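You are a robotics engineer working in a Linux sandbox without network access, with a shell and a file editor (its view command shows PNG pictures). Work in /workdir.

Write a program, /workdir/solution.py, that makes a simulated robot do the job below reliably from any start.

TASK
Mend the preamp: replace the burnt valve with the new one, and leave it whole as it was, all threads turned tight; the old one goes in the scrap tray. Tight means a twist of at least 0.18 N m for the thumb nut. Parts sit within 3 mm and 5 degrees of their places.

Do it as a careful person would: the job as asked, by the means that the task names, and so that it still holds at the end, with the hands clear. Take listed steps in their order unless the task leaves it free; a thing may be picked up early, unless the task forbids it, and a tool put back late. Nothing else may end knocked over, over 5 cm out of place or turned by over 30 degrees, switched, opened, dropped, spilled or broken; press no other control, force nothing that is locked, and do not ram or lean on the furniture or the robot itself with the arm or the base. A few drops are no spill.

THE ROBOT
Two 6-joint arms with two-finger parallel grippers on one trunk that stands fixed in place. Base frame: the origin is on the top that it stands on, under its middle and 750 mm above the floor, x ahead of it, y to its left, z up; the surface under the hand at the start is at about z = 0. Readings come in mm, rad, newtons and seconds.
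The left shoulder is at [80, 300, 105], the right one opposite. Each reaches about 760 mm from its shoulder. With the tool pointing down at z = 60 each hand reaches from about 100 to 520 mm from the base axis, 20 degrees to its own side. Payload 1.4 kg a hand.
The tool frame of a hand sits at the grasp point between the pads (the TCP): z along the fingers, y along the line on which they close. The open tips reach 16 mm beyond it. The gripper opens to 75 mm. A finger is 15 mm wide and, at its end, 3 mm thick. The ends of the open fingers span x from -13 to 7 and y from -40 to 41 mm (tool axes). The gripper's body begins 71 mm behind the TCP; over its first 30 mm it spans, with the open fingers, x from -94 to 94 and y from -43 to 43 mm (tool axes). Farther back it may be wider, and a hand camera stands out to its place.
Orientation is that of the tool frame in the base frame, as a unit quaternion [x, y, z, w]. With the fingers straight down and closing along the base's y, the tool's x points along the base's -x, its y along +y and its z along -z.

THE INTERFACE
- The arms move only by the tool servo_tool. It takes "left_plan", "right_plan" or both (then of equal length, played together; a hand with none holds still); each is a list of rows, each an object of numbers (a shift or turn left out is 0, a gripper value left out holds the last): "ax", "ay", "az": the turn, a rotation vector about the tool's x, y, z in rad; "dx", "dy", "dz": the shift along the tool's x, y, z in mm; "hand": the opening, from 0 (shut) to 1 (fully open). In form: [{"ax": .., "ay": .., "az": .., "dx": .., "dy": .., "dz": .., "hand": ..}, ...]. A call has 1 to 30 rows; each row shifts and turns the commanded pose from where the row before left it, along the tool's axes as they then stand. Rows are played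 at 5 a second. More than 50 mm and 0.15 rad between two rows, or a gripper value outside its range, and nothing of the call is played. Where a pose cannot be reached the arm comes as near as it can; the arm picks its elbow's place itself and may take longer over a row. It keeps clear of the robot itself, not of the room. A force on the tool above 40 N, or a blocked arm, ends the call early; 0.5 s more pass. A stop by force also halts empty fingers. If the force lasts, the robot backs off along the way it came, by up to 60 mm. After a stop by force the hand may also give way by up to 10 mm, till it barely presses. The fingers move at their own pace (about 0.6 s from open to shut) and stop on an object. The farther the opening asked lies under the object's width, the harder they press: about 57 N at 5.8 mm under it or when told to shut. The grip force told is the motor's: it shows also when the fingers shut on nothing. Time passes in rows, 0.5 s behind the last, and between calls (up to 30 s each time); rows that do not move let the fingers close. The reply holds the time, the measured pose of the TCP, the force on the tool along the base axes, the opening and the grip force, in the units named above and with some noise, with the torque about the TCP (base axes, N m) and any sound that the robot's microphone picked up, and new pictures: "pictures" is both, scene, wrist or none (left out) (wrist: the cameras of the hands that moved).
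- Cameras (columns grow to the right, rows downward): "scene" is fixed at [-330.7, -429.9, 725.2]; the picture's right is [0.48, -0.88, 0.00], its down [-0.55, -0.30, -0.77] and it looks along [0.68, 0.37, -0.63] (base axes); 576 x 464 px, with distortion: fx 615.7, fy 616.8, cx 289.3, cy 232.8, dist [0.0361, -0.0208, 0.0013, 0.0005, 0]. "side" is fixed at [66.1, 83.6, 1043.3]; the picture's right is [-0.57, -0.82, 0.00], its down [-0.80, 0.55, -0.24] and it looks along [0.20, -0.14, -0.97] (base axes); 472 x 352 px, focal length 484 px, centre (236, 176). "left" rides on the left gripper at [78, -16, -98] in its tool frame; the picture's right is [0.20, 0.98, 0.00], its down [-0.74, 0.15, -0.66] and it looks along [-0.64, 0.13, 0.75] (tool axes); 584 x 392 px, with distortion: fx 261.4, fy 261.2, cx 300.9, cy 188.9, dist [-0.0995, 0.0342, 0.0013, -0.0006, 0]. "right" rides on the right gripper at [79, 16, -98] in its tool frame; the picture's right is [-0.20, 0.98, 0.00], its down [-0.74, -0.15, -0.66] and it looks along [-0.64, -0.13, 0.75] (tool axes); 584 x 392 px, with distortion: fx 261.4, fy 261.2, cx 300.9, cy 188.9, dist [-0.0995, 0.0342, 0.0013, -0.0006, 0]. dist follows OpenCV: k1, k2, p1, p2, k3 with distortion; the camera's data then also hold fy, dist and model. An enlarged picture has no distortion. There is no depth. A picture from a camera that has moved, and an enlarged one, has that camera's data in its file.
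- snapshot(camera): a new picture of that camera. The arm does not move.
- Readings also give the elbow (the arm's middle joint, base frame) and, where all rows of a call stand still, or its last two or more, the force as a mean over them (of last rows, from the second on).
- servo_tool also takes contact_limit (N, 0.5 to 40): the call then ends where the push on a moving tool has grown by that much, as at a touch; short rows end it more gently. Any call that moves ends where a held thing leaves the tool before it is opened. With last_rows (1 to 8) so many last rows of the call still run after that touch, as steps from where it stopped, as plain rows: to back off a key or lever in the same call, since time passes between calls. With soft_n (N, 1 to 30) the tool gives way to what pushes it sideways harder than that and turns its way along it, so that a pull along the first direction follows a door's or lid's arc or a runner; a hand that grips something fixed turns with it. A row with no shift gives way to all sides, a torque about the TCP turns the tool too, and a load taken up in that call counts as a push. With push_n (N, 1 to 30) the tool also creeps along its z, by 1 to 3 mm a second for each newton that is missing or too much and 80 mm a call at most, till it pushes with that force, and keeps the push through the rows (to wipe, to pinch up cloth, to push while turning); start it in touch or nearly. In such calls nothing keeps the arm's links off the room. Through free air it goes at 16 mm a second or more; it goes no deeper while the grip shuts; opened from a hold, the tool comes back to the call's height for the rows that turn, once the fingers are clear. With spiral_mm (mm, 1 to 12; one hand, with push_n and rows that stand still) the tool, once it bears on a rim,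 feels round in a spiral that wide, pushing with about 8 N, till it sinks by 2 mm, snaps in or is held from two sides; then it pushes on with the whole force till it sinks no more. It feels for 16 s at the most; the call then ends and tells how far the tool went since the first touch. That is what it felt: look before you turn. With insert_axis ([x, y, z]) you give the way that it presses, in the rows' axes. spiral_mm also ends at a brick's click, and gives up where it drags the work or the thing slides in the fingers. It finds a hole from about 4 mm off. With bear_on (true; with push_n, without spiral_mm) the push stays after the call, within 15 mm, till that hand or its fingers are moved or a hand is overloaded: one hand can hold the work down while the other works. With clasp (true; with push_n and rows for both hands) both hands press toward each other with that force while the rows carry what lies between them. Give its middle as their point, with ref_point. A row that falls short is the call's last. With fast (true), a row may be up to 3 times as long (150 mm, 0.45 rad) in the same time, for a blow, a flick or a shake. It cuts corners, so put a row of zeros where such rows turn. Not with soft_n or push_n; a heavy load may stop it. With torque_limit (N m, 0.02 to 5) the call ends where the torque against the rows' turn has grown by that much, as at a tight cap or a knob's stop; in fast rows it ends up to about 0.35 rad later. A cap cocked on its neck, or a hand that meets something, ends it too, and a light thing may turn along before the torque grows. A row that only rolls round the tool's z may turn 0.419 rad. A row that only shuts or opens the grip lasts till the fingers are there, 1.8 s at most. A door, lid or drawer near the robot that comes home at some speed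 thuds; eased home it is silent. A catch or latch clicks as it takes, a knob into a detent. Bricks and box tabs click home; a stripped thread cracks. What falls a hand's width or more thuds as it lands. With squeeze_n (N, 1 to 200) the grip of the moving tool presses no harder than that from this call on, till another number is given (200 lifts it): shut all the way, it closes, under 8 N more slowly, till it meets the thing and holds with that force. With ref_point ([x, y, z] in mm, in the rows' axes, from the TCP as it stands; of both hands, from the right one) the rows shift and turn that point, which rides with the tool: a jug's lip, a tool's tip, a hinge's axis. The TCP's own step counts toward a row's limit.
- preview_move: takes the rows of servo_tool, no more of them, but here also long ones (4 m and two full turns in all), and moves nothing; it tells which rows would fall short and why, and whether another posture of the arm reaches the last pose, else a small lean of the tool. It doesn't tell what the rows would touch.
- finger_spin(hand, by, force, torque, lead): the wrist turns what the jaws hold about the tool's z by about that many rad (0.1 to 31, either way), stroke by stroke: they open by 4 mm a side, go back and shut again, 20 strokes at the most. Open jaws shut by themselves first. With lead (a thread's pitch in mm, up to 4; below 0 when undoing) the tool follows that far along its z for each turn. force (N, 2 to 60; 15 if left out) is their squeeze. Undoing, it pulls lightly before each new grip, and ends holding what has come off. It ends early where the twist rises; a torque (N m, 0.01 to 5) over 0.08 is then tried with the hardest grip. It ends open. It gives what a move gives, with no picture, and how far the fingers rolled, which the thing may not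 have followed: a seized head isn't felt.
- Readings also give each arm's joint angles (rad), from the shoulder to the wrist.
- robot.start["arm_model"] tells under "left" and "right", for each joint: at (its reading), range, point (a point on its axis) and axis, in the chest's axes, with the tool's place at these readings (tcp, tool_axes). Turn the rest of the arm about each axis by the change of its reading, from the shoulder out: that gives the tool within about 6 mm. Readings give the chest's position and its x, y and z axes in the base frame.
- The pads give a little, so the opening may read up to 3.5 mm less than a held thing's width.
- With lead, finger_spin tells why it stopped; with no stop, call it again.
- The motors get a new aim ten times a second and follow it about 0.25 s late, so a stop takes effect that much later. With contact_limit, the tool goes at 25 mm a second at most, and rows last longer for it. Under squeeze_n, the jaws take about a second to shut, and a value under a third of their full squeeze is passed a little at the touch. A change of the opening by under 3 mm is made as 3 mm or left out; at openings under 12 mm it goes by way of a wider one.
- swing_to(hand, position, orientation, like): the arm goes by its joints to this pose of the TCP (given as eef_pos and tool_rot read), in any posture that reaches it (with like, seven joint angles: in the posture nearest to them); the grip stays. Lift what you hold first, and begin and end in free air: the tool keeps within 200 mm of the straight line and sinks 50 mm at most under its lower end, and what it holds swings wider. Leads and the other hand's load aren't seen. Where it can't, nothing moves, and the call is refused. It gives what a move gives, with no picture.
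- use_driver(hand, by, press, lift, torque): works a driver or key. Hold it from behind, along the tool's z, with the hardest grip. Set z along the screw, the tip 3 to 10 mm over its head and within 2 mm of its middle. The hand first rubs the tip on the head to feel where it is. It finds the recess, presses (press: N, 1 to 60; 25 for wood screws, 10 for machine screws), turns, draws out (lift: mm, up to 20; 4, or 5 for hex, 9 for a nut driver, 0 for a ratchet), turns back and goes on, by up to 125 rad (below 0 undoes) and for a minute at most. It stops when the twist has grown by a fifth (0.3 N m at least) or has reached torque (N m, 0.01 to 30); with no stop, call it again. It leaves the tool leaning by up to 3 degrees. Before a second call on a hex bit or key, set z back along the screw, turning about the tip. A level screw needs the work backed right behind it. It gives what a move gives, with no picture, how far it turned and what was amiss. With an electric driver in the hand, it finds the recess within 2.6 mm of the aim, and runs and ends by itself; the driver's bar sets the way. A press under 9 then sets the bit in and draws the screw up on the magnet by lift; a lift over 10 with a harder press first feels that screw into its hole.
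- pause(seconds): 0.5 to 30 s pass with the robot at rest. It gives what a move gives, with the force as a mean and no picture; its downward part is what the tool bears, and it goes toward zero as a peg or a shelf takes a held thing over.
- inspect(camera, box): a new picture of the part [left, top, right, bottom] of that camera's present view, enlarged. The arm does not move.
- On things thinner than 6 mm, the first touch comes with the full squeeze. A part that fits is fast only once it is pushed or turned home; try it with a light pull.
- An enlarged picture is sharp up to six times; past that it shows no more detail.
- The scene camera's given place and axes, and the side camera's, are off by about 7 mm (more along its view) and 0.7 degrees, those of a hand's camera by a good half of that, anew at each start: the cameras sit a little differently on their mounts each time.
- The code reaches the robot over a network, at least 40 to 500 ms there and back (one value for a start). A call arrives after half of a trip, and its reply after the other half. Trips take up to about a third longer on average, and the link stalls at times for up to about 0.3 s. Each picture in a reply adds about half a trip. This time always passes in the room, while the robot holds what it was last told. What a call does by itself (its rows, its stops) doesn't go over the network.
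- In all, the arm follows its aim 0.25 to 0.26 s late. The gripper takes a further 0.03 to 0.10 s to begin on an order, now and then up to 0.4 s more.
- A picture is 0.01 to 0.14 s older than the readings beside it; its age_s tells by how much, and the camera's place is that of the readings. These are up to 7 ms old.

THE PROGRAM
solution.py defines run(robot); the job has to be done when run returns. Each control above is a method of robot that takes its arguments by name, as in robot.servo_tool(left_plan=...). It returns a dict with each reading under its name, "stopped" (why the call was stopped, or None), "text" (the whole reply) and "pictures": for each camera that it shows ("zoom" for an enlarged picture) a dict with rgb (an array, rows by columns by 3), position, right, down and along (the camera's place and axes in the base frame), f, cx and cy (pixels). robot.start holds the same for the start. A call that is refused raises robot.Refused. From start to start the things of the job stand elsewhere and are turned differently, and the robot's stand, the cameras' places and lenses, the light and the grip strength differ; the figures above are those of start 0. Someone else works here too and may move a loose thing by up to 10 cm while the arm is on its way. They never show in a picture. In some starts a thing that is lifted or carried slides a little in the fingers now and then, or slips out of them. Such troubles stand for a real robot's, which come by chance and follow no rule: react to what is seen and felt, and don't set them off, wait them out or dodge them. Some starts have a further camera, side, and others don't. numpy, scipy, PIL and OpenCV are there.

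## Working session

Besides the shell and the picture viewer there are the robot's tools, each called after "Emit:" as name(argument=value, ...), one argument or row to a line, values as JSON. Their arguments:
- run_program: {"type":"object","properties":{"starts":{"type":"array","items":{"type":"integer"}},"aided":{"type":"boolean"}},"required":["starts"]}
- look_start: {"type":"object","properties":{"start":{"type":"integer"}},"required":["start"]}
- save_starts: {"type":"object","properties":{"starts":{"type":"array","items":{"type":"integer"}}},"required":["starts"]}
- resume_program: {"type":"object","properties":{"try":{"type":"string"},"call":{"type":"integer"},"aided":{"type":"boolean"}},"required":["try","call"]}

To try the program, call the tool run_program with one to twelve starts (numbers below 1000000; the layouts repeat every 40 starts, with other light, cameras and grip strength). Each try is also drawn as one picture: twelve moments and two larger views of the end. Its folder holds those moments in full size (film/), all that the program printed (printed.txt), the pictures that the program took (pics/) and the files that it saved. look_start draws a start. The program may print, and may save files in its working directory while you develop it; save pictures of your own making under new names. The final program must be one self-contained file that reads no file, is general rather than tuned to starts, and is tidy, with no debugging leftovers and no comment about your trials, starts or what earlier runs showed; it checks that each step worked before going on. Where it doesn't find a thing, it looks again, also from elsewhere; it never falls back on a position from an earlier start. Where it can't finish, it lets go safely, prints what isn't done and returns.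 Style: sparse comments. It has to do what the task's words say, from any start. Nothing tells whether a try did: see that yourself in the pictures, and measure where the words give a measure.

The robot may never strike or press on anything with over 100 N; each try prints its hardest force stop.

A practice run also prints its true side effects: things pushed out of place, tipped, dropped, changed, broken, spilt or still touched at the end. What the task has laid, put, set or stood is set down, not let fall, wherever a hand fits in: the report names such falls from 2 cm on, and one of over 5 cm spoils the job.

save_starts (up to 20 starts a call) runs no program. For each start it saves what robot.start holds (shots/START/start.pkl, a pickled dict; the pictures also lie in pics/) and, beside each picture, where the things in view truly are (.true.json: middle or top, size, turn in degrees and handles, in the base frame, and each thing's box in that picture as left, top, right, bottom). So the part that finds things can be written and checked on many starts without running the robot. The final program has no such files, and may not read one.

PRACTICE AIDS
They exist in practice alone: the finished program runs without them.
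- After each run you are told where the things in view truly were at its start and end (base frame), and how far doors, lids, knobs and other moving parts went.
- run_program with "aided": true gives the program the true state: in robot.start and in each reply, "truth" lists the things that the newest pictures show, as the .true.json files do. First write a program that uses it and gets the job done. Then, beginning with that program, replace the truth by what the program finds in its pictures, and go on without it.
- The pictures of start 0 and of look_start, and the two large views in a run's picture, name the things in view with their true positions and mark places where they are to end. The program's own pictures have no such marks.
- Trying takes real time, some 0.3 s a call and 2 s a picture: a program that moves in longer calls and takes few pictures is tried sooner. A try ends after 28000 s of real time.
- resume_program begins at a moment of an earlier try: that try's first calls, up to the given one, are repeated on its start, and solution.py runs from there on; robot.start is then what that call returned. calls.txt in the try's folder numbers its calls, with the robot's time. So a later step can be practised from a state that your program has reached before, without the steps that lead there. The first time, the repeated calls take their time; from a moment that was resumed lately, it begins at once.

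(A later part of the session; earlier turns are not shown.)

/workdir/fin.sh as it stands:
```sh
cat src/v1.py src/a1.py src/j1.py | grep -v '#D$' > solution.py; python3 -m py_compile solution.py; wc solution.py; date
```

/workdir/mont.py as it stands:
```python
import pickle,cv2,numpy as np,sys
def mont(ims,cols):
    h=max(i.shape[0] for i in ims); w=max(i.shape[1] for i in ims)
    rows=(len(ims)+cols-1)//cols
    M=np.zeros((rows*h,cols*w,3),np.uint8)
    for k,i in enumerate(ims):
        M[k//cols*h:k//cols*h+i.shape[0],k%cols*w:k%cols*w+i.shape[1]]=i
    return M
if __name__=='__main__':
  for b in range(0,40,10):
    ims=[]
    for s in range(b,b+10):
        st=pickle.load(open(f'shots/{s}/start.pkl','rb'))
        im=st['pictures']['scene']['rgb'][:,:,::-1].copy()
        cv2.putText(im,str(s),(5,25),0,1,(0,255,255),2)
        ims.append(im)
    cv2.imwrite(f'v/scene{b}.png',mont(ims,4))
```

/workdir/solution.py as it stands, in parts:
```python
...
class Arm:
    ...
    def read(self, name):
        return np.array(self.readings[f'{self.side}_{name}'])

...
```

Emit:
run_program(
  starts=[606,632,602,628],
  aided=true,
)

```text
start 606: the program ran to its end; ended at 352 s after 167 calls; force stops 0; side effects: none; picture: runs/050_start606/film.png
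truly, at the start (base frame, mm): preamp middle [307.0, -150.0, 64.0], turned -91.0 degrees; valve cage middle [308.0, -110.0, 75.0], turned -91.0 degrees; valve middle [308.0, -84.0, 73.0], turned -91.0 degrees; valve middle [271.0, 208.0, 42.0], turned -107.0 degrees; thumb nut middle [309.0, -49.0, 121.0], turned -91.0 degrees; thumb nut middle [306.0, -171.0, 121.0], turned -91.0 degrees; burnt valve middle [307.0, -136.0, 73.0], turned -91.0 degrees; scrap tray inside top [261.0, -365.0, 4.0], turned -93.0 degrees; green plug middle [452.0, 309.0, 7.0], turned -90.0 degrees; red lead middle [334.0, 329.0, 4.0]; green plug middle [452.0, 349.0, 7.0], turned -90.0 degrees; blue lead middle [334.0, 389.0, 4.0]; red plug middle [242.0, 309.0, 7.0], turned -90.0 degrees; valve holder middle [271.0, 208.0, 10.0], turned -107.0 degrees; green lead middle [545.0, 329.0, 4.0]; red plug middle [242.0, 349.0, 7.0], turned -90.0 degrees
truly, at the end (base frame, mm): preamp middle [307.0, -150.0, 64.0], turned -91.0 degrees; valve cage middle [308.0, -110.0, 75.0], turned -91.0 degrees; valve middle [308.0, -84.0, 73.0], turned -91.0 degrees; valve middle [268.0, 208.0, 42.0], turned 43.0 degrees; thumb nut middle [309.0, -49.0, 121.0], turned -91.0 degrees; thumb nut middle [306.0, -171.0, 121.0], turned -91.0 degrees; burnt valve middle [307.0, -136.0, 73.0], turned -91.0 degrees; scrap tray inside top [261.0, -365.0, 4.0], turned -93.0 degrees; valve holder middle [269.0, 208.0, 10.0], turned -107.0 degrees; red plug middle [242.0, 309.0, 7.0], turned -90.0 degrees; red lead middle [334.0, 329.0, 4.0]; red plug middle [242.0, 349.0, 7.0], turned -90.0 degrees; blue plug middle [242.0, 369.0, 7.0], turned -90.0 degrees; blue lead middle [334.0, 389.0, 4.0]; blue plug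 middle [242.0, 409.0, 7.0], turned -90.0 degrees; scrap tray middle [261.0, -365.0, 15.0], turned -93.0 degrees

start 632: the program ran to its end; ended at 483 s after 223 calls; force stops 0; side effects: none; picture: runs/050_start632/film.png
truly, at the start (base frame, mm): preamp middle [303.0, -150.0, 64.0], turned -94.0 degrees; valve cage middle [306.0, -110.0, 75.0], turned -94.0 degrees; valve middle [308.0, -84.0, 73.0], turned -94.0 degrees; valve middle [273.0, 217.0, 42.0], turned -91.0 degrees; thumb nut middle [311.0, -49.0, 121.0], turned -94.0 degrees; thumb nut middle [302.0, -171.0, 121.0], turned -94.0 degrees; burnt valve middle [304.0, -136.0, 73.0], turned -94.0 degrees; scrap tray inside top [304.0, -375.0, 4.0], turned -90.0 degrees; green plug middle [452.0, 309.0, 7.0], turned -90.0 degrees; red lead middle [334.0, 329.0, 4.0]; green plug middle [452.0, 349.0, 7.0], turned -90.0 degrees; blue lead middle [334.0, 389.0, 4.0]; scrap tray middle [304.0, -375.0, 15.0], turned -90.0 degrees; valve holder middle [273.0, 217.0, 10.0], turned -91.0 degrees; red plug middle [242.0, 309.0, 7.0], turned -90.0 degrees; red plug middle [242.0, 349.0, 7.0], turned -90.0 degrees
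truly, at the end (base frame, mm): preamp middle [303.0, -150.0, 64.0], turned -94.0 degrees; valve cage middle [306.0, -110.0, 75.0], turned -94.0 degrees; valve middle [308.0, -84.0, 73.0], turned -94.0 degrees; valve middle [272.0, 216.0, 42.0], turned 42.0 degrees; thumb nut middle [311.0, -49.0, 121.0], turned -94.0 degrees; thumb nut middle [302.0, -171.0, 121.0], turned -94.0 degrees; burnt valve middle [304.0, -136.0, 73.0], turned -94.0 degrees; scrap tray inside top [304.0, -375.0, 4.0], turned -90.0 degrees; valve holder middle [273.0, 215.0, 10.0], turned -93.0 degrees; red plug middle [242.0, 309.0, 7.0], turned -90.0 degrees; red lead middle [334.0, 329.0, 4.0]; red plug middle [242.0, 349.0, 7.0], turned -90.0 degrees; blue plug middle [242.0, 369.0, 7.0], turned -90.0 degrees; blue lead middle [334.0, 389.0, 4.0]; blue plug middle [242.0, 409.0, 7.0], turned -90.0 degrees; green plug middle [452.0, 309.0, 7.0], turned -90.0 degrees

start 602: the program ran to its end; ended at 356 s after 198 calls; force stops 0; side effects: none; picture: runs/050_start602/film.png
truly, at the start (base frame, mm): preamp middle [300.0, -144.0, 64.0], turned -96.0 degrees; valve cage middle [304.0, -104.0, 75.0], turned -96.0 degrees; valve middle [307.0, -78.0, 73.0], turned -96.0 degrees; valve middle [272.0, 177.0, 42.0], turned -106.0 degrees; thumb nut middle [311.0, -43.0, 121.0], turned -96.0 degrees; thumb nut middle [297.0, -164.0, 121.0], turned -96.0 degrees; burnt valve middle [301.0, -130.0, 73.0], turned -96.0 degrees; scrap tray inside top [307.0, -373.0, 4.0], turned -93.0 degrees; green plug middle [452.0, 309.0, 7.0], turned -90.0 degrees; red lead middle [334.0, 329.0, 4.0]; green plug middle [452.0, 349.0, 7.0], turned -90.0 degrees; blue lead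 middle [334.0, 389.0, 4.0]; scrap tray middle [307.0, -373.0, 15.0], turned -93.0 degrees; red plug middle [242.0, 309.0, 7.0], turned -90.0 degrees; green lead middle [545.0, 329.0, 4.0]; red plug middle [242.0, 349.0, 7.0], turned -90.0 degrees
truly, at the end (base frame, mm): preamp middle [300.0, -144.0, 64.0], turned -96.0 degrees; valve cage middle [304.0, -104.0, 75.0], turned -96.0 degrees; valve middle [307.0, -78.0, 73.0], turned -96.0 degrees; valve middle [268.0, 178.0, 42.0], turned -60.0 degrees; thumb nut middle [311.0, -43.0, 121.0], turned -96.0 degrees; thumb nut middle [297.0, -164.0, 121.0], turned -96.0 degrees; burnt valve middle [301.0, -130.0, 73.0], turned -96.0 degrees; scrap tray inside top [307.0, -373.0, 4.0], turned -93.0 degrees; valve holder middle [269.0, 177.0, 10.0], turned -106.0 degrees; red plug middle [242.0, 309.0, 7.0], turned -90.0 degrees; red lead middle [334.0, 329.0, 4.0]; red plug middle [242.0, 349.0, 7.0], turned -90.0 degrees; blue plug middle [242.0, 369.0, 7.0], turned -90.0 degrees; blue lead middle [334.0, 389.0, 4.0]; green plug middle [452.0, 309.0, 7.0], turned -90.0 degrees; blue plug middle [242.0, 409.0, 7.0], turned -90.0 degrees

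start 628: the program ran to its end; ended at 301 s after 189 calls; force stops 0; side effects: none; picture: runs/050_start628/film.png
truly, at the start (base frame, mm): preamp middle [233.0, -172.0, 64.0], turned -92.0 degrees; valve cage middle [235.0, -132.0, 75.0], turned -92.0 degrees; valve middle [236.0, -106.0, 73.0], turned -92.0 degrees; valve middle [276.0, 159.0, 42.0], turned -104.0 degrees; thumb nut middle [237.0, -71.0, 121.0], turned -92.0 degrees; thumb nut middle [232.0, -193.0, 121.0], turned -92.0 degrees; burnt valve middle [234.0, -158.0, 73.0], turned -92.0 degrees; scrap tray inside top [284.0, -413.0, 4.0], turned -89.0 degrees; red lead middle [334.0, 279.0, 4.0]; green plug middle [452.0, 299.0, 7.0], turned -90.0 degrees; blue lead middle [334.0, 339.0, 4.0]; green plug middle [452.0, 259.0, 7.0], turned -90.0 degrees; yellow lead middle [334.0, 399.0, 4.0]; red plug middle [242.0, 299.0, 7.0], turned -90.0 degrees; blue plug middle [242.0, 319.0, 7.0], turned -90.0 degrees; red plug middle [242.0, 259.0, 7.0], turned -90.0 degrees
truly, at the end (base frame, mm): preamp middle [233.0, -172.0, 64.0], turned -92.0 degrees; valve cage middle [235.0, -132.0, 75.0], turned -92.0 degrees; valve middle [236.0, -106.0, 73.0], turned -92.0 degrees; valve middle [277.0, 158.0, 42.0], turned -130.0 degrees; thumb nut middle [237.0, -71.0, 121.0], turned -92.0 degrees; thumb nut middle [232.0, -193.0, 121.0], turned -92.0 degrees; burnt valve middle [234.0, -158.0, 73.0], turned -92.0 degrees; scrap tray inside top [284.0, -413.0, 4.0], turned -89.0 degrees; valve holder middle [277.0, 157.0, 10.0], turned -101.0 degrees; red plug middle [242.0, 259.0, 7.0], turned -90.0 degrees; red lead middle [334.0, 279.0, 4.0]; red plug middle [242.0,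 299.0, 7.0], turned -90.0 degrees; blue plug middle [242.0, 319.0, 7.0], turned -90.0 degrees; blue lead middle [334.0, 339.0, 4.0]; blue plug middle [242.0, 359.0, 7.0], turned -90.0 degrees; green plug middle [452.0, 259.0, 7.0], turned -90.0 degrees
```

```bash
cd /workdir; for r in runs/050*; do echo == $r; grep -E "^down|^feel|TROUBLE|SLIP|Trace|^in hand.* 64 |^  TRUTH \[\('valve', [^)]*\)(, \('valve', [^)]*\))?\]$" $r/log.txt | sed -E "s/\('valve', \[[0-9.]+, -[^)]*\),? ?//; s/\.0\b//g; s/  +/ /g" | cut -c1-110 | tr '\n' ';'; echo; done; git -C /workdir status 2>/dev/null | head -3; diff src/j1_043.py src/j1.py | grep -v '#D$'
```

```text
== runs/050_start602
feel 0 [-0.26 1.33 -8.59];down -0.45008527562325185; TRUTH [('valve', [272, 177, 42], 59, 0)];in hand new valve 28 64 0.83 38 [ 1.44 1.52 44.76] axis [-1.16 -0. ];feel 0 [ 0.9 0.17 -4.4 ];down 5.80999674343056;TROUBLE Trouble('the new valve does not go down into its holder');feel 0 [ 0.08 -0. -6.72];down -2.4808242813120955; TRUTH [('valve', [270, 178, 42], 119, 0)];feel 0 [ 0.07 -0.32 -7.45];down -1.223960867580118; TRUTH [('valve', [271, 178, 42], -168, 0)];feel 0 [-1.31 -1.28 -1.14];feel 2 [-1.48 -0.79 -7.43];down -0.9564119919471921; TRUTH [('valve', [268, 178, 42], -60, 0)];
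== runs/050_start606
feel 0 [-0.25 -0.12 -6.74];down -0.931880896773265; TRUTH [('valve', [270, 208, 42], -32, 0)];feel 0 [-1.25 -0.58 -1.71];feel 2 [-1.34 1.27 -1. ];feel 3.5 [-0.1 -0.04 -6.7 ];down -2.0955283257869723; TRUTH [('valve', [271, 209, 42], -33, 0)];in hand new valve 32 64 0.73 33 [-3.05 1.76 44.11] axis [-2.4 -0.02];feel 0 [-0.46 -0.37 -3.36];feel 2 [ 0. 0.87 -2.97];feel 3.5 [ 0.5 0.24 -6.59];down -3.255979376824513; TRUTH [('valve', [269, 208, 42], 12, 0)];feel 0 [ 0.04 0.51 -2.58];feel 2 [ 0.36 0.76 -2.34];feel 3.5 [-0.39 -1.03 -6.88];down -2.5174536303238; TRUTH [('valve', [268, 208, 42], 43, 0)];
== runs/050_start628
feel 0 [ 0.35 -0.87 -0.39];feel 2 [-1.32 1.28 -6.03];down -0.4191050912491079; TRUTH [('valve', [276, 160, 42], -118, 0)];feel 0 [ 1. -1.13 -1.47];feel 2 [-2.79 2.81 -6.57];down -0.9056850423871694; TRUTH [('valve', [278, 158, 42], -178, 0)];feel 0 [ 0.38 0.03 -0.86];feel 2 [ 0.46 -1.27 -1.02];feel 3.5 [-2.22 -2.03 -1.39];feel 5 [ 2.19 1.74 -6.99];down -1.0123091194825804; TRUTH [('valve', [277, 158, 42], -177, 0)];in hand new valve 48 64 0.82 37 [ 0.89 -2.81 42.48] axis [-2.43 -0.4 ];feel 0 [ 0.51 -1.72 -2.57];feel 2 [-0.38 -1.18 -1.9 ];feel 3.5 [-0.42 -0.76 -2.24];feel 5 [ 1.52 0.43 -2.37];feel 0 [-0.71 1.51 -6.44];down -0.9340683449338485; TRUTH [('valve', [277, 158, 42], -130, 0)];
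== runs/050_start632
feel 0 [-0.26 -0.87 -0.58];feel 2 [ 1.1 0.03 -6.87];down -0.4164130570617175; TRUTH [('valve', [272, 216, 42], -106, 0)];in hand new valve 18 64 0.73 32 [-2.14 -2.34 43.51] axis [-1.74 0.09];feel 0 [-0.85 -0.67 -2.73];feel 2 [-0.65 -0.49 -2.12];feel 3.5 [-0.22 -0.47 -2.51];feel 5 [ 1.62 1.44 -5.27];down -2.291866509223567; TRUTH [('valve', [271, 216, 42], -61, 0)];feel 0 [-1.14 -0.1 -1.54];feel 2 [-1.11 -0.13 -1.59];feel 3.5 [-0.57 -0.01 -1.62];feel 5 [-0.19 -0.43 -1.49];feel 0 [-1.06 0.4 -1.28];feel 2 [-0.72 0.22 -1.4 ];feel 3.5 [-0.29 -0.12 -0.99];feel 5 [ 0.07 0.15 -1.43];feel 0 [-0.67 -0.57 -7.17];down -2.2209094184803746; TRUTH [('valve', [271, 216, 42], -17, 0)];in hand new valve 62 64 0.84 38 [-2.6 2.35 42.76] axis [-1.91 -0.3 ];feel 0 [-1.53 1.09 -2.27];feel 2 [-0.75 1.1 -2.44];feel 3.5 [-0.84 0.77 -2.67];feel 5 [ 2.28 -2.25 -4.59];down -2.393763800940505; TRUTH [('valve', [272, 216, 42], 42, 0)];
16a17
> PINS = 10.5
245c246
<         good = self.accept(arm, thing, found)
---
248c249,250
<         return good
---
>         return self.accept(arm, thing, found)
363c365,367
<         if not (isinstance(thing, Valve) and self.fallen_back(arm, thing) or self.hunt(arm, thing)):
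---
>         if isinstance(thing, Valve) and self.fallen_back(arm, thing) or self.hunt(arm, thing):
>             return
>         if thing is not self.holder or self.new.on is not thing:
364a369,372
>         # The holder looks different without its valve.
>         self.new.put(None, self.new.T)
>         self.new.lost = True
>         self.find(arm, thing)
380c388
<         """Measure how a held thing sits between the fingers; it may have slid."""
---
>         """Measure how a held thing sits between the fingers. It may have slid, but not just along the line of sight."""
389c397,400
<             found = slid if slid.share > max(0.66, found.share + 0.15) else found
---
>             was, now = (apply(T, thing.at[:3, 3]) for T in (inv(arm.mount), slid.T))
>             along, across = (now - was) @ unit(was), norm(np.cross(now - was, unit(was)))
>             if slid.share > max(0.66, found.share + 0.15) and abs(along) < 4 + 1.5 * across:
>                 found = slid
504a516,522
>     def touch_down(self, arm, hand):
>         """Lower the hand to this pose and on, until what it holds is borne."""
>         for depth in (7, 15):
>             arm.move(up(hand, -depth), step=2.5, free=False)
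>             if arm.tool[2, 3] > hand[2, 3] - depth + 3.5:
>                 break
> 
510,513c528
<         for depth in (7, 15):
<             arm.move(up(hand, -depth), step=2.5, free=False)
<             if arm.tool[2, 3] > hand[2, 3] - depth + 3.5:
<                 break
---
>         self.touch_down(arm, hand)
930,931c945,949
<         self.insert(arm, new, holder, up(at, SPIGOT), rad(4))
<         arm.move(hand(at, -2), step=2, free=False)
---
>         self.insert(arm, new, holder, up(at, PINS), rad(4))
>         self.touch_down(arm, hand(at, 0))
>         if arm.tool[2, 3] > hand(at, 5)[2, 3]:
>             raise Trouble('the new valve does not go down into its holder')
946c964
<         for yaw in (0, -50, 50, -100) if new.stands else ():
---
>         for yaw in (0, 25, -50, 50, -100) if new.stands else ():
980a999,1001
>         if arm.tool[2, 3] > self.over_socket(7)[2, 3]:
>             raise Trouble('the new valve does not go down into its socket')
```

```bash
cd /workdir && sh fin.sh && awk 'length>120' solution.py; grep -n "open(\|imwrite\|pickle\|truth\|#D\|log(\|note(" solution.py; cp solution.py src/sol_051.py; md5sum solution.py; python3 - <<'EOF'
import ast,re
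s=open('/workdir/solution.py').read();t=ast.parse(s)
names=[n.name for n in ast.walk(t) if isinstance(n,(ast.FunctionDef,ast.ClassDef))]+[x.id for n in t.body if isinstance(n,ast.Assign) for g in n.targets for x in ast.walk(g) if isinstance(x,ast.Name)]
print('unused:',[n for n in names if len(re.findall(r'\b%s\b'%n,s))<2])
EOF
```

```text
 1771 10752 85330 solution.py
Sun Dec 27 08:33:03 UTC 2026
b8c0020f823de5f5acb18d3b51dedaed  solution.py
unused: ['run']
```

Emit:
run_program(
  starts=[726,700,703,705,708,712,715,719,722,729,733,738],
)

```text
start 726: the program ran to its end; ended at 847 s after 443 calls; force stops 0; side effects: none; picture: runs/051_start726/film.png
truly, at the start (base frame, mm): preamp middle [307.0, -150.0, 64.0], turned -91.0 degrees; valve cage middle [308.0, -110.0, 75.0], turned -91.0 degrees; valve middle [308.0, -84.0, 73.0], turned -91.0 degrees; valve middle [271.0, 208.0, 42.0], turned -107.0 degrees; thumb nut middle [309.0, -49.0, 121.0], turned -91.0 degrees; thumb nut middle [306.0, -171.0, 121.0], turned -91.0 degrees; burnt valve middle [307.0, -136.0, 73.0], turned -91.0 degrees; scrap tray inside top [261.0, -365.0, 4.0], turned -93.0 degrees; green plug middle [452.0, 309.0, 7.0], turned -90.0 degrees; red lead middle [334.0, 329.0, 4.0]; green plug middle [452.0, 349.0, 7.0], turned -90.0 degrees; blue lead middle [334.0, 389.0, 4.0]; red plug middle [242.0, 309.0, 7.0], turned -90.0 degrees; valve holder middle [271.0, 208.0, 10.0], turned -107.0 degrees; green lead middle [545.0, 329.0, 4.0]; red plug middle [242.0, 349.0, 7.0], turned -90.0 degrees
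truly, at the end (base frame, mm): preamp middle [307.0, -150.0, 64.0], turned -91.0 degrees; valve cage middle [308.0, -110.0, 75.0], turned -91.0 degrees; valve middle [308.0, -84.0, 73.0], turned -91.0 degrees; valve middle [307.0, -136.0, 73.0], turned -91.0 degrees; thumb nut middle [309.0, -49.0, 121.0], turned -80.0 degrees; thumb nut middle [306.0, -171.0, 121.0], turned -106.0 degrees; burnt valve middle [265.0, -363.0, 20.0], turned 72.0 degrees; scrap tray inside top [261.0, -365.0, 4.0], turned -93.0 degrees; red plug middle [242.0, 349.0, 7.0], turned -90.0 degrees; scrap tray middle [261.0, -365.0, 15.0], turned -93.0 degrees; blue plug middle [242.0, 369.0, 7.0], turned -90.0 degrees; red plug middle [242.0, 309.0, 7.0], turned -90.0 degrees; red lead middle [334.0, 329.0, 4.0]; blue plug middle [242.0, 409.0, 7.0], turned -90.0 degrees; blue lead middle [334.0, 389.0, 4.0]; yellow plug middle [242.0, 429.0, 7.0], turned -90.0 degrees
The preamp is mended.

start 700: the program ran to its end; ended at 946 s after 473 calls; force stops 0; side effects: none; picture: runs/051_start700/film.png
truly, at the start (base frame, mm): preamp middle [279.0, -146.0, 64.0], turned -103.0 degrees; valve cage middle [288.0, -107.0, 75.0], turned -103.0 degrees; valve middle [293.0, -82.0, 73.0], turned -103.0 degrees; valve middle [288.0, 183.0, 42.0], turned -82.0 degrees; thumb nut middle [301.0, -48.0, 121.0], turned -103.0 degrees; thumb nut middle [274.0, -167.0, 121.0], turned -103.0 degrees; burnt valve middle [282.0, -133.0, 73.0], turned -103.0 degrees; scrap tray inside top [298.0, -366.0, 4.0], turned -89.0 degrees; green plug middle [452.0, 309.0, 7.0], turned -90.0 degrees; red lead middle [334.0, 329.0, 4.0]; green plug middle [452.0, 349.0, 7.0],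 turned -90.0 degrees; blue lead middle [334.0, 389.0, 4.0]; scrap tray middle [298.0, -366.0, 15.0], turned -89.0 degrees; red plug middle [242.0, 309.0, 7.0], turned -90.0 degrees; valve holder middle [288.0, 183.0, 10.0], turned -82.0 degrees; green lead middle [545.0, 329.0, 4.0]
truly, at the end (base frame, mm): preamp middle [279.0, -146.0, 64.0], turned -103.0 degrees; valve cage middle [288.0, -107.0, 75.0], turned -103.0 degrees; valve middle [293.0, -82.0, 73.0], turned -103.0 degrees; valve middle [282.0, -133.0, 73.0], turned -103.0 degrees; thumb nut middle [301.0, -48.0, 121.0], turned -91.0 degrees; thumb nut middle [274.0, -167.0, 121.0], turned -94.0 degrees; burnt valve middle [303.0, -366.0, 19.0], turned 76.0 degrees; scrap tray inside top [298.0, -366.0, 4.0], turned -89.0 degrees; red plug middle [242.0, 349.0, 7.0], turned -90.0 degrees; red plug middle [242.0, 309.0, 7.0], turned -90.0 degrees; blue plug middle [242.0, 369.0, 7.0], turned -90.0 degrees; scrap tray middle [298.0, -366.0, 15.0], turned -89.0 degrees; red lead middle [334.0, 329.0, 4.0]; blue plug middle [242.0, 409.0, 7.0], turned -90.0 degrees; blue lead middle [334.0, 389.0, 4.0]; white plug middle [242.0, -461.0, 7.0], turned -90.0 degrees
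The preamp is mended.

start 703: the program ran to its end; ended at 1245 s after 578 calls; force stops 0; side effects: none; picture: runs/051_start703/film.png
truly, at the start (base frame, mm): preamp middle [237.0, -142.0, 64.0], turned -94.0 degrees; valve cage middle [240.0, -102.0, 75.0], turned -94.0 degrees; valve middle [241.0, -76.0, 73.0], turned -94.0 degrees; valve middle [280.0, 189.0, 42.0], turned -113.0 degrees; thumb nut middle [244.0, -41.0, 121.0], turned -94.0 degrees; thumb nut middle [236.0, -163.0, 121.0], turned -94.0 degrees; burnt valve middle [238.0, -128.0, 73.0], turned -94.0 degrees; scrap tray inside top [284.0, -363.0, 4.0], turned -82.0 degrees; green plug middle [452.0, 309.0, 7.0], turned -90.0 degrees; red lead middle [334.0, 329.0, 4.0]; green plug middle [452.0, 349.0, 7.0], turned -90.0 degrees; blue lead middle [334.0, 389.0, 4.0]; scrap tray middle [284.0, -363.0, 15.0], turned -82.0 degrees; red plug middle [242.0, 309.0, 7.0], turned -90.0 degrees; valve holder middle [280.0, 189.0, 10.0], turned -113.0 degrees; green lead middle [545.0, 329.0, 4.0]
truly, at the end (base frame, mm): preamp middle [237.0, -142.0, 64.0], turned -94.0 degrees; valve cage middle [241.0, -101.0, 75.0], turned -94.0 degrees; valve middle [241.0, -76.0, 73.0], turned -94.0 degrees; valve middle [238.0, -128.0, 73.0], turned -92.0 degrees; thumb nut middle [244.0, -41.0, 121.0], turned -85.0 degrees; thumb nut middle [236.0, -163.0, 121.0], turned -87.0 degrees; burnt valve middle [290.0, -361.0, 19.0], turned 83.0 degrees; scrap tray inside top [284.0, -363.0, 4.0], turned -82.0 degrees; red plug middle [242.0, 349.0, 7.0], turned -90.0 degrees; scrap tray middle [284.0, -363.0, 15.0], turned -82.0 degrees; blue plug middle [242.0, 369.0, 7.0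], turned -90.0 degrees; red plug middle [242.0, 309.0, 7.0], turned -90.0 degrees; blue plug middle [242.0, 409.0, 7.0], turned -90.0 degrees; red lead middle [334.0, 329.0, 4.0]; yellow plug middle [242.0, 429.0, 7.0], turned -90.0 degrees; blue lead middle [334.0, 389.0, 4.0]
The preamp is mended.

start 705: the program ran to its end; ended at 982 s after 443 calls; force stops 0; side effects: none; picture: runs/051_start705/film.png
truly, at the start (base frame, mm): preamp middle [273.0, -152.0, 64.0], turned -97.0 degrees; valve cage middle [278.0, -112.0, 75.0], turned -97.0 degrees; valve middle [281.0, -87.0, 73.0], turned -97.0 degrees; valve middle [315.0, 187.0, 42.0], turned -95.0 degrees; thumb nut middle [286.0, -52.0, 121.0], turned -97.0 degrees; thumb nut middle [271.0, -173.0, 121.0], turned -97.0 degrees; burnt valve middle [275.0, -138.0, 73.0], turned -97.0 degrees; scrap tray inside top [272.0, -375.0, 4.0], turned -92.0 degrees; green plug middle [452.0, 309.0, 7.0], turned -90.0 degrees; red lead middle [334.0, 329.0, 4.0]; green plug middle [452.0, 349.0, 7.0], turned -90.0 degrees; blue lead middle [334.0, 389.0, 4.0]; valve holder middle [315.0, 187.0, 10.0], turned -95.0 degrees; red plug middle [242.0, 309.0, 7.0], turned -90.0 degrees; green lead middle [545.0, 329.0, 4.0]; scrap tray middle [272.0, -375.0, 15.0], turned -92.0 degrees
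truly, at the end (base frame, mm): preamp middle [273.0, -152.0, 64.0], turned -97.0 degrees; valve cage middle [279.0, -112.0, 75.0], turned -97.0 degrees; valve middle [281.0, -87.0, 73.0], turned -97.0 degrees; valve middle [275.0, -138.0, 73.0], turned -97.0 degrees; thumb nut middle [286.0, -52.0, 121.0], turned -87.0 degrees; thumb nut middle [271.0, -173.0, 121.0], turned -112.0 degrees; burnt valve middle [279.0, -377.0, 19.0], turned 73.0 degrees; scrap tray inside top [272.0, -375.0, 4.0], turned -92.0 degrees; red plug middle [242.0, 349.0, 7.0], turned -90.0 degrees; blue plug middle [242.0, 369.0, 7.0], turned -90.0 degrees; red plug middle [242.0, 309.0, 7.0], turned -90.0 degrees; scrap tray middle [272.0, -375.0, 15.0], turned -92.0 degrees; red lead middle [334.0, 329.0, 4.0]; blue plug middle [242.0, 409.0, 7.0], turned -90.0 degrees; blue lead middle [334.0, 389.0, 4.0]; yellow plug middle [242.0, 429.0, 7.0], turned -90.0 degrees
The preamp is mended.

start 708: the program ran to its end; ended at 945 s after 476 calls; force stops 0; side effects: none; picture: runs/051_start708/film.png
truly, at the start (base frame, mm): preamp middle [233.0, -172.0, 64.0], turned -92.0 degrees; valve cage middle [235.0, -132.0, 75.0], turned -92.0 degrees; valve middle [236.0, -106.0, 73.0], turned -92.0 degrees; valve middle [276.0, 159.0, 42.0], turned -104.0 degrees; thumb nut middle [237.0, -71.0, 121.0], turned -92.0 degrees; thumb nut middle [232.0, -193.0, 121.0], turned -92.0 degrees; burnt valve middle [234.0, -158.0, 73.0], turned -92.0 degrees; scrap tray inside top [284.0, -413.0, 4.0], turned -89.0 degrees; red lead middle [334.0, 279.0, 4.0]; green plug middle [452.0, 299.0, 7.0], turned -90.0 degrees; blue lead middle [334.0, 339.0, 4.0]; green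 plug middle [452.0, 259.0, 7.0], turned -90.0 degrees; yellow lead middle [334.0, 399.0, 4.0]; red plug middle [242.0, 299.0, 7.0], turned -90.0 degrees; blue plug middle [242.0, 319.0, 7.0], turned -90.0 degrees; red plug middle [242.0, 259.0, 7.0], turned -90.0 degrees
truly, at the end (base frame, mm): preamp middle [233.0, -172.0, 64.0], turned -92.0 degrees; valve cage middle [235.0, -131.0, 75.0], turned -92.0 degrees; valve middle [236.0, -106.0, 73.0], turned -92.0 degrees; valve middle [234.0, -158.0, 73.0], turned -92.0 degrees; thumb nut middle [237.0, -71.0, 121.0], turned -91.0 degrees; thumb nut middle [232.0, -193.0, 121.0], turned -81.0 degrees; burnt valve middle [289.0, -412.0, 19.0], turned 76.0 degrees; scrap tray inside top [283.0, -413.0, 4.0], turned -89.0 degrees; blue plug middle [242.0, 359.0, 7.0], turned -90.0 degrees; blue plug middle [242.0, 319.0, 7.0], turned -90.0 degrees; yellow plug middle [242.0, 379.0, 7.0], turned -90.0 degrees; red plug middle [242.0, 299.0, 7.0], turned -90.0 degrees; scrap tray middle [283.0, -413.0, 15.0], turned -89.0 degrees; yellow plug middle [242.0, 419.0, 7.0], turned -90.0 degrees; red plug middle [242.0, 259.0, 7.0], turned -90.0 degrees; blue lead middle [334.0, 339.0, 4.0]
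The preamp is mended.

start 712: the program ran to its end; ended at 856 s after 448 calls; force stops 0; side effects: none; picture: runs/051_start712/film.png
truly, at the start (base frame, mm): preamp middle [303.0, -150.0, 64.0], turned -94.0 degrees; valve cage middle [306.0, -110.0, 75.0], turned -94.0 degrees; valve middle [308.0, -84.0, 73.0], turned -94.0 degrees; valve middle [273.0, 217.0, 42.0], turned -91.0 degrees; thumb nut middle [311.0, -49.0, 121.0], turned -94.0 degrees; thumb nut middle [302.0, -171.0, 121.0], turned -94.0 degrees; burnt valve middle [304.0, -136.0, 73.0], turned -94.0 degrees; scrap tray inside top [304.0, -375.0, 4.0], turned -90.0 degrees; green plug middle [452.0, 309.0, 7.0], turned -90.0 degrees; red lead middle [334.0, 329.0, 4.0]; green plug middle [452.0, 349.0, 7.0], turned -90.0 degrees; blue lead middle [334.0, 389.0, 4.0]; scrap tray middle [304.0, -375.0, 15.0], turned -90.0 degrees; valve holder middle [273.0, 217.0, 10.0], turned -91.0 degrees; red plug middle [242.0, 309.0, 7.0], turned -90.0 degrees; red plug middle [242.0, 349.0, 7.0], turned -90.0 degrees
truly, at the end (base frame, mm): preamp middle [303.0, -150.0, 64.0], turned -94.0 degrees; valve cage middle [307.0, -109.0, 75.0], turned -94.0 degrees; valve middle [308.0, -84.0, 73.0], turned -94.0 degrees; valve middle [304.0, -136.0, 73.0], turned -94.0 degrees; thumb nut middle [311.0, -49.0, 121.0], turned -38.0 degrees; thumb nut middle [302.0, -171.0, 121.0], turned -109.0 degrees; burnt valve middle [306.0, -374.0, 19.0], turned 74.0 degrees; scrap tray inside top [303.0, -375.0, 4.0], turned -90.0 degrees; red plug middle [242.0, 349.0, 7.0], turned -90.0 degrees; blue plug middle [242.0, 369.0, 7.0], turned -90.0 degrees; red plug middle [242.0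, 309.0, 7.0], turned -90.0 degrees; scrap tray middle [303.0, -375.0, 15.0], turned -90.0 degrees; red lead middle [334.0, 329.0, 4.0]; blue lead middle [334.0, 389.0, 4.0]; valve holder middle [272.0, 217.0, 10.0], turned -92.0 degrees; white plug middle [242.0, -461.0, 7.0], turned -90.0 degrees
The preamp is mended.

start 715: the program ran to its end; ended at 903 s after 444 calls; force stops 0; side effects: none; picture: runs/051_start715/film.png
truly, at the start (base frame, mm): preamp middle [251.0, -148.0, 64.0], turned -86.0 degrees; valve cage middle [248.0, -108.0, 75.0], turned -86.0 degrees; valve middle [246.0, -82.0, 73.0], turned -86.0 degrees; valve middle [307.0, 187.0, 42.0], turned -80.0 degrees; thumb nut middle [243.0, -47.0, 121.0], turned -86.0 degrees; thumb nut middle [252.0, -169.0, 121.0], turned -86.0 degrees; burnt valve middle [250.0, -134.0, 73.0], turned -86.0 degrees; scrap tray inside top [271.0, -365.0, 4.0], turned -85.0 degrees; green plug middle [452.0, 309.0, 7.0], turned -90.0 degrees; red lead middle [334.0, 329.0, 4.0]; green plug middle [452.0, 349.0, 7.0], turned -90.0 degrees; blue lead middle [334.0, 389.0, 4.0]; valve holder middle [307.0, 188.0, 10.0], turned -80.0 degrees; scrap tray middle [271.0, -365.0, 15.0], turned -85.0 degrees; red plug middle [242.0, 309.0, 7.0], turned -90.0 degrees; green lead middle [545.0, 329.0, 4.0]
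truly, at the end (base frame, mm): preamp middle [251.0, -148.0, 64.0], turned -86.0 degrees; valve cage middle [248.0, -108.0, 75.0], turned -86.0 degrees; valve middle [246.0, -82.0, 73.0], turned -86.0 degrees; valve middle [250.0, -134.0, 73.0], turned -85.0 degrees; thumb nut middle [243.0, -47.0, 121.0], turned -79.0 degrees; thumb nut middle [252.0, -169.0, 121.0], turned -81.0 degrees; burnt valve middle [274.0, -365.0, 19.0], turned 79.0 degrees; scrap tray inside top [271.0, -365.0, 4.0], turned -85.0 degrees; red plug middle [242.0, 349.0, 7.0], turned -90.0 degrees; blue plug middle [242.0, 369.0, 7.0], turned -90.0 degrees; scrap tray middle [271.0, -365.0, 15.0], turned -85.0 degrees; red plug middle [242.0, 309.0, 7.0], turned -90.0 degrees; red lead middle [334.0, 329.0, 4.0]; blue plug middle [242.0, 409.0, 7.0], turned -90.0 degrees; blue lead middle [334.0, 389.0, 4.0]; yellow plug middle [242.0, 429.0, 7.0], turned -90.0 degrees
The preamp is mended.

start 719: the program ran to its end; ended at 990 s after 450 calls; force stops 0; side effects: none; picture: runs/051_start719/film.png
truly, at the start (base frame, mm): preamp middle [282.0, -161.0, 64.0], turned -90.0 degrees; valve cage middle [282.0, -121.0, 75.0], turned -90.0 degrees; valve middle [282.0, -95.0, 73.0], turned -90.0 degrees; valve middle [315.0, 189.0, 42.0], turned -106.0 degrees; thumb nut middle [281.0, -60.0, 121.0], turned -90.0 degrees; thumb nut middle [282.0, -182.0, 121.0], turned -90.0 degrees; burnt valve middle [282.0, -147.0, 73.0], turned -90.0 degrees; scrap tray inside top [300.0, -368.0, 4.0], turned -90.0 degrees; green plug middle [452.0, 309.0, 7.0], turned -90.0 degrees; red lead middle [334.0, 329.0, 4.0]; green plug middle [452.0, 349.0, 7.0], turned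 -90.0 degrees; blue lead middle [334.0, 389.0, 4.0]; scrap tray middle [300.0, -368.0, 15.0], turned -90.0 degrees; valve holder middle [315.0, 189.0, 10.0], turned -106.0 degrees; red plug middle [242.0, 309.0, 7.0], turned -90.0 degrees; green lead middle [545.0, 329.0, 4.0]
truly, at the end (base frame, mm): preamp middle [282.0, -161.0, 64.0], turned -90.0 degrees; valve cage middle [282.0, -121.0, 75.0], turned -90.0 degrees; valve middle [281.0, -95.0, 73.0], turned -90.0 degrees; valve middle [282.0, -147.0, 73.0], turned -89.0 degrees; thumb nut middle [281.0, -60.0, 121.0], turned -88.0 degrees; thumb nut middle [282.0, -182.0, 121.0], turned -76.0 degrees; burnt valve middle [302.0, -368.0, 19.0], turned 74.0 degrees; scrap tray inside top [300.0, -368.0, 4.0], turned -90.0 degrees; red plug middle [242.0, 349.0, 7.0], turned -90.0 degrees; blue plug middle [242.0, 369.0, 7.0], turned -90.0 degrees; red plug middle [242.0, 309.0, 7.0], turned -90.0 degrees; scrap tray middle [300.0, -368.0, 15.0], turned -90.0 degrees; blue plug middle [242.0, 409.0, 7.0], turned -90.0 degrees; red lead middle [334.0, 329.0, 4.0]; blue lead middle [334.0, 389.0, 4.0]; yellow plug middle [242.0, 429.0, 7.0], turned -90.0 degrees
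The preamp is mended.

start 722: the program ran to its end; ended at 1078 s after 449 calls; force stops 0; side effects: none; picture: runs/051_start722/film.png
truly, at the start (base frame, mm): preamp middle [300.0, -144.0, 64.0], turned -96.0 degrees; valve cage middle [304.0, -104.0, 75.0], turned -96.0 degrees; valve middle [307.0, -78.0, 73.0], turned -96.0 degrees; valve middle [272.0, 177.0, 42.0], turned -106.0 degrees; thumb nut middle [311.0, -43.0, 121.0], turned -96.0 degrees; thumb nut middle [297.0, -164.0, 121.0], turned -96.0 degrees; burnt valve middle [301.0, -130.0, 73.0], turned -96.0 degrees; scrap tray inside top [307.0, -373.0, 4.0], turned -93.0 degrees; green plug middle [452.0, 309.0, 7.0], turned -90.0 degrees; red lead middle [334.0, 329.0, 4.0]; green plug middle [452.0, 349.0, 7.0], turned -90.0 degrees; blue lead middle [334.0, 389.0, 4.0]; scrap tray middle [307.0, -373.0, 15.0], turned -93.0 degrees; red plug middle [242.0, 309.0, 7.0], turned -90.0 degrees; green lead middle [545.0, 329.0, 4.0]; red plug middle [242.0, 349.0, 7.0], turned -90.0 degrees
truly, at the end (base frame, mm): preamp middle [300.0, -144.0, 64.0], turned -96.0 degrees; valve cage middle [304.0, -103.0, 75.0], turned -96.0 degrees; valve middle [307.0, -78.0, 73.0], turned -96.0 degrees; valve middle [301.0, -130.0, 73.0], turned -96.0 degrees; thumb nut middle [310.0, -43.0, 121.0], turned -89.0 degrees; thumb nut middle [297.0, -164.0, 121.0], turned -89.0 degrees; burnt valve middle [310.0, -374.0, 19.0], turned 71.0 degrees; scrap tray inside top [307.0, -373.0, 4.0], turned -93.0 degrees; red plug middle [242.0, 349.0, 7.0], turned -90.0 degrees; blue plug middle [242.0, 369.0, 7.0], turned -90.0 degrees; red plug middle [242.0, 309.0, 7.0], turned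 -90.0 degrees; scrap tray middle [307.0, -373.0, 15.0], turned -93.0 degrees; blue plug middle [242.0, 409.0, 7.0], turned -90.0 degrees; red lead middle [334.0, 329.0, 4.0]; blue lead middle [334.0, 389.0, 4.0]; white plug middle [242.0, -461.0, 7.0], turned -90.0 degrees
The preamp is mended.

start 729: the program ran to its end; ended at 1013 s after 467 calls; force stops 0; side effects: none; picture: runs/051_start729/film.png
truly, at the start (base frame, mm): preamp middle [303.0, -153.0, 64.0], turned -92.0 degrees; valve cage middle [304.0, -113.0, 75.0], turned -92.0 degrees; valve middle [305.0, -87.0, 73.0], turned -92.0 degrees; valve middle [314.0, 215.0, 42.0], turned -98.0 degrees; thumb nut middle [306.0, -52.0, 121.0], turned -92.0 degrees; thumb nut middle [303.0, -174.0, 121.0], turned -92.0 degrees; burnt valve middle [304.0, -139.0, 73.0], turned -92.0 degrees; scrap tray inside top [296.0, -372.0, 4.0], turned -89.0 degrees; green plug middle [452.0, 309.0, 7.0], turned -90.0 degrees; red lead middle [334.0, 329.0, 4.0]; green plug middle [452.0, 349.0, 7.0], turned -90.0 degrees; valve holder middle [314.0, 215.0, 10.0], turned -98.0 degrees; blue lead middle [334.0, 389.0, 4.0]; scrap tray middle [296.0, -372.0, 15.0], turned -89.0 degrees; green lead middle [545.0, 329.0, 4.0]; yellow lead middle [334.0, 449.0, 4.0]
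truly, at the end (base frame, mm): preamp middle [303.0, -153.0, 64.0], turned -92.0 degrees; valve cage middle [305.0, -112.0, 75.0], turned -92.0 degrees; valve middle [305.0, -87.0, 73.0], turned -92.0 degrees; valve middle [304.0, -139.0, 73.0], turned -91.0 degrees; thumb nut middle [306.0, -52.0, 121.0], turned -79.0 degrees; thumb nut middle [303.0, -174.0, 121.0], turned -85.0 degrees; burnt valve middle [298.0, -372.0, 19.0], turned 75.0 degrees; scrap tray inside top [296.0, -372.0, 4.0], turned -89.0 degrees; scrap tray middle [296.0, -372.0, 15.0], turned -89.0 degrees; red lead middle [334.0, 329.0, 4.0]; blue lead middle [334.0, 389.0, 4.0]; white plug middle [242.0, -461.0, 7.0], turned -90.0 degrees; yellow lead middle [334.0, 449.0, 4.0]; valve holder middle [314.0, 215.0, 10.0], turned -98.0 degrees; white lead middle [335.0, -481.0, 4.0]; white plug middle [242.0, -501.0, 7.0], turned -90.0 degrees
The preamp is mended.

start 733: the program ran to its end; ended at 1101 s after 467 calls; force stops 0; side effects: none; picture: runs/051_start733/film.png
truly, at the start (base frame, mm): preamp middle [278.0, -143.0, 64.0], turned -99.0 degrees; valve cage middle [285.0, -104.0, 75.0], turned -99.0 degrees; valve middle [287.0, 205.0, 42.0], turned -74.0 degrees; thumb nut middle [294.0, -43.0, 121.0], turned -99.0 degrees; thumb nut middle [275.0, -164.0, 121.0], turned -99.0 degrees; burnt valve middle [281.0, -129.0, 73.0], turned -99.0 degrees; scrap tray inside top [300.0, -368.0, 4.0], turned -90.0 degrees; green plug middle [452.0, 309.0, 7.0], turned -90.0 degrees; red lead middle [334.0, 329.0, 4.0]; green plug middle [452.0, 349.0, 7.0], turned -90.0 degrees; blue lead middle [334.0, 389.0, 4.0]; scrap tray middle [300.0, -368.0,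 15.0], turned -90.0 degrees; valve holder middle [287.0, 205.0, 10.0], turned -74.0 degrees; red plug middle [242.0, 309.0, 7.0], turned -90.0 degrees; green lead middle [545.0, 329.0, 4.0]; red plug middle [242.0, 349.0, 7.0], turned -90.0 degrees
truly, at the end (base frame, mm): preamp middle [278.0, -143.0, 64.0], turned -99.0 degrees; valve cage middle [285.0, -103.0, 75.0], turned -99.0 degrees; valve middle [289.0, -78.0, 73.0], turned -99.0 degrees; valve middle [281.0, -129.0, 73.0], turned -99.0 degrees; thumb nut middle [294.0, -43.0, 121.0], turned -91.0 degrees; thumb nut middle [275.0, -164.0, 121.0], turned -86.0 degrees; burnt valve middle [303.0, -368.0, 19.0], turned 75.0 degrees; scrap tray inside top [300.0, -368.0, 4.0], turned -90.0 degrees; red plug middle [242.0, 349.0, 7.0], turned -90.0 degrees; blue plug middle [242.0, 369.0, 7.0], turned -90.0 degrees; red plug middle [242.0, 309.0, 7.0], turned -90.0 degrees; scrap tray middle [300.0, -368.0, 15.0], turned -90.0 degrees; blue plug middle [242.0, 409.0, 7.0], turned -90.0 degrees; red lead middle [334.0, 329.0, 4.0]; blue lead middle [334.0, 389.0, 4.0]; yellow plug middle [242.0, 429.0, 7.0], turned -90.0 degrees
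The preamp is mended.

start 738: the program ran to its end; ended at 904 s after 435 calls; force stops 0; side effects: none; picture: runs/051_start738/film.png
truly, at the start (base frame, mm): preamp middle [258.0, -150.0, 64.0], turned -95.0 degrees; valve cage middle [261.0, -110.0, 75.0], turned -95.0 degrees; valve middle [263.0, -85.0, 73.0], turned -95.0 degrees; valve middle [318.0, 233.0, 42.0], turned -96.0 degrees; thumb nut middle [266.0, -50.0, 121.0], turned -95.0 degrees; thumb nut middle [256.0, -171.0, 121.0], turned -95.0 degrees; burnt valve middle [259.0, -136.0, 73.0], turned -95.0 degrees; scrap tray inside top [300.0, -368.0, 4.0], turned -90.0 degrees; green plug middle [452.0, 309.0, 7.0], turned -90.0 degrees; red lead middle [334.0, 329.0, 4.0]; green plug middle [452.0, 349.0, 7.0], turned -90.0 degrees; valve holder middle [318.0, 233.0, 10.0], turned -96.0 degrees; blue lead middle [334.0, 389.0, 4.0]; scrap tray middle [300.0, -368.0, 15.0], turned -90.0 degrees; red plug middle [242.0, 309.0, 7.0], turned -90.0 degrees; green lead middle [545.0, 329.0, 4.0]
truly, at the end (base frame, mm): preamp middle [258.0, -150.0, 64.0], turned -95.0 degrees; valve cage middle [262.0, -111.0, 75.0], turned -95.0 degrees; valve middle [263.0, -84.0, 73.0], turned -95.0 degrees; valve middle [259.0, -136.0, 73.0], turned -95.0 degrees; thumb nut middle [266.0, -49.0, 121.0], turned -92.0 degrees; thumb nut middle [256.0, -171.0, 121.0], turned -83.0 degrees; burnt valve middle [304.0, -367.0, 20.0], turned 75.0 degrees; scrap tray inside top [300.0, -368.0, 4.0], turned -90.0 degrees; red plug middle [242.0, 349.0, 7.0], turned -90.0 degrees; blue plug middle [242.0, 369.0, 7.0], turned -90.0 degrees; red plug middle [242.0, 309.0, 7.0], turned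 -90.0 degrees; scrap tray middle [300.0, -368.0, 15.0], turned -90.0 degrees; blue plug middle [242.0, 409.0, 7.0], turned -90.0 degrees; yellow plug middle [242.0, 429.0, 7.0], turned -90.0 degrees; red lead middle [334.0, 329.0, 4.0]; blue lead middle [334.0, 389.0, 4.0]
The preamp is mended.
```

```bash
cd /workdir && md5sum solution.py src/sol_051.py && ls runs | tail -15 && ls runs/051_start703 && cat runs/051_start703/printed.txt | tail -30 && cat al.py
```

```text
b8c0020f823de5f5acb18d3b51dedaed  solution.py
b8c0020f823de5f5acb18d3b51dedaed  src/sol_051.py
050_start606
050_start628
050_start632
051_start700
051_start703
051_start705
051_start708
051_start712
051_start715
051_start719
051_start722
051_start726
051_start729
051_start733
051_start738
calls.txt
film
film.png
pics
printed.txt
solution.py
The preamp is mended.
"""al.py run from to cols scale: montage of a final-build try's pictures by call number"""
import sys,glob,cv2,numpy as np
from mont import mont
def table(run):
    calls=[l.split() for l in open(f'runs/{run}/calls.txt')]
    shots=[(int(c[0]),float(c[1])) for c in calls if c and c[0].isdigit() and c[3] in('snapshot','inspect')]
    fs=[f for f in sorted(glob.glob(f'runs/{run}/pics/*.png')) if not f.split('/')[-1].startswith('000')]
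    assert len(fs)==len(shots),(len(fs),len(shots))
    return {c:(t,f) for (c,t),f in zip(shots,fs)}
if __name__=='__main__':
    run,a,b,cols,sc=sys.argv[1],int(sys.argv[2]),int(sys.argv[3]),int(sys.argv[4]),float(sys.argv[5])
    ims=[]
    for c,(t,f) in table(run).items():
        if a<=c<=b:
            im=cv2.imread(f);im=cv2.resize(((im/255)**.7*255).astype(np.uint8),(int(584*sc),int(392*sc)),interpolation=cv2.INTER_AREA)
            cv2.putText(im,f'{c} {t:.0f}s',(5,16),0,.5,(0,255,255),1);ims.append(im)
    cv2.imwrite('v/a.png',mont(ims,cols))
```

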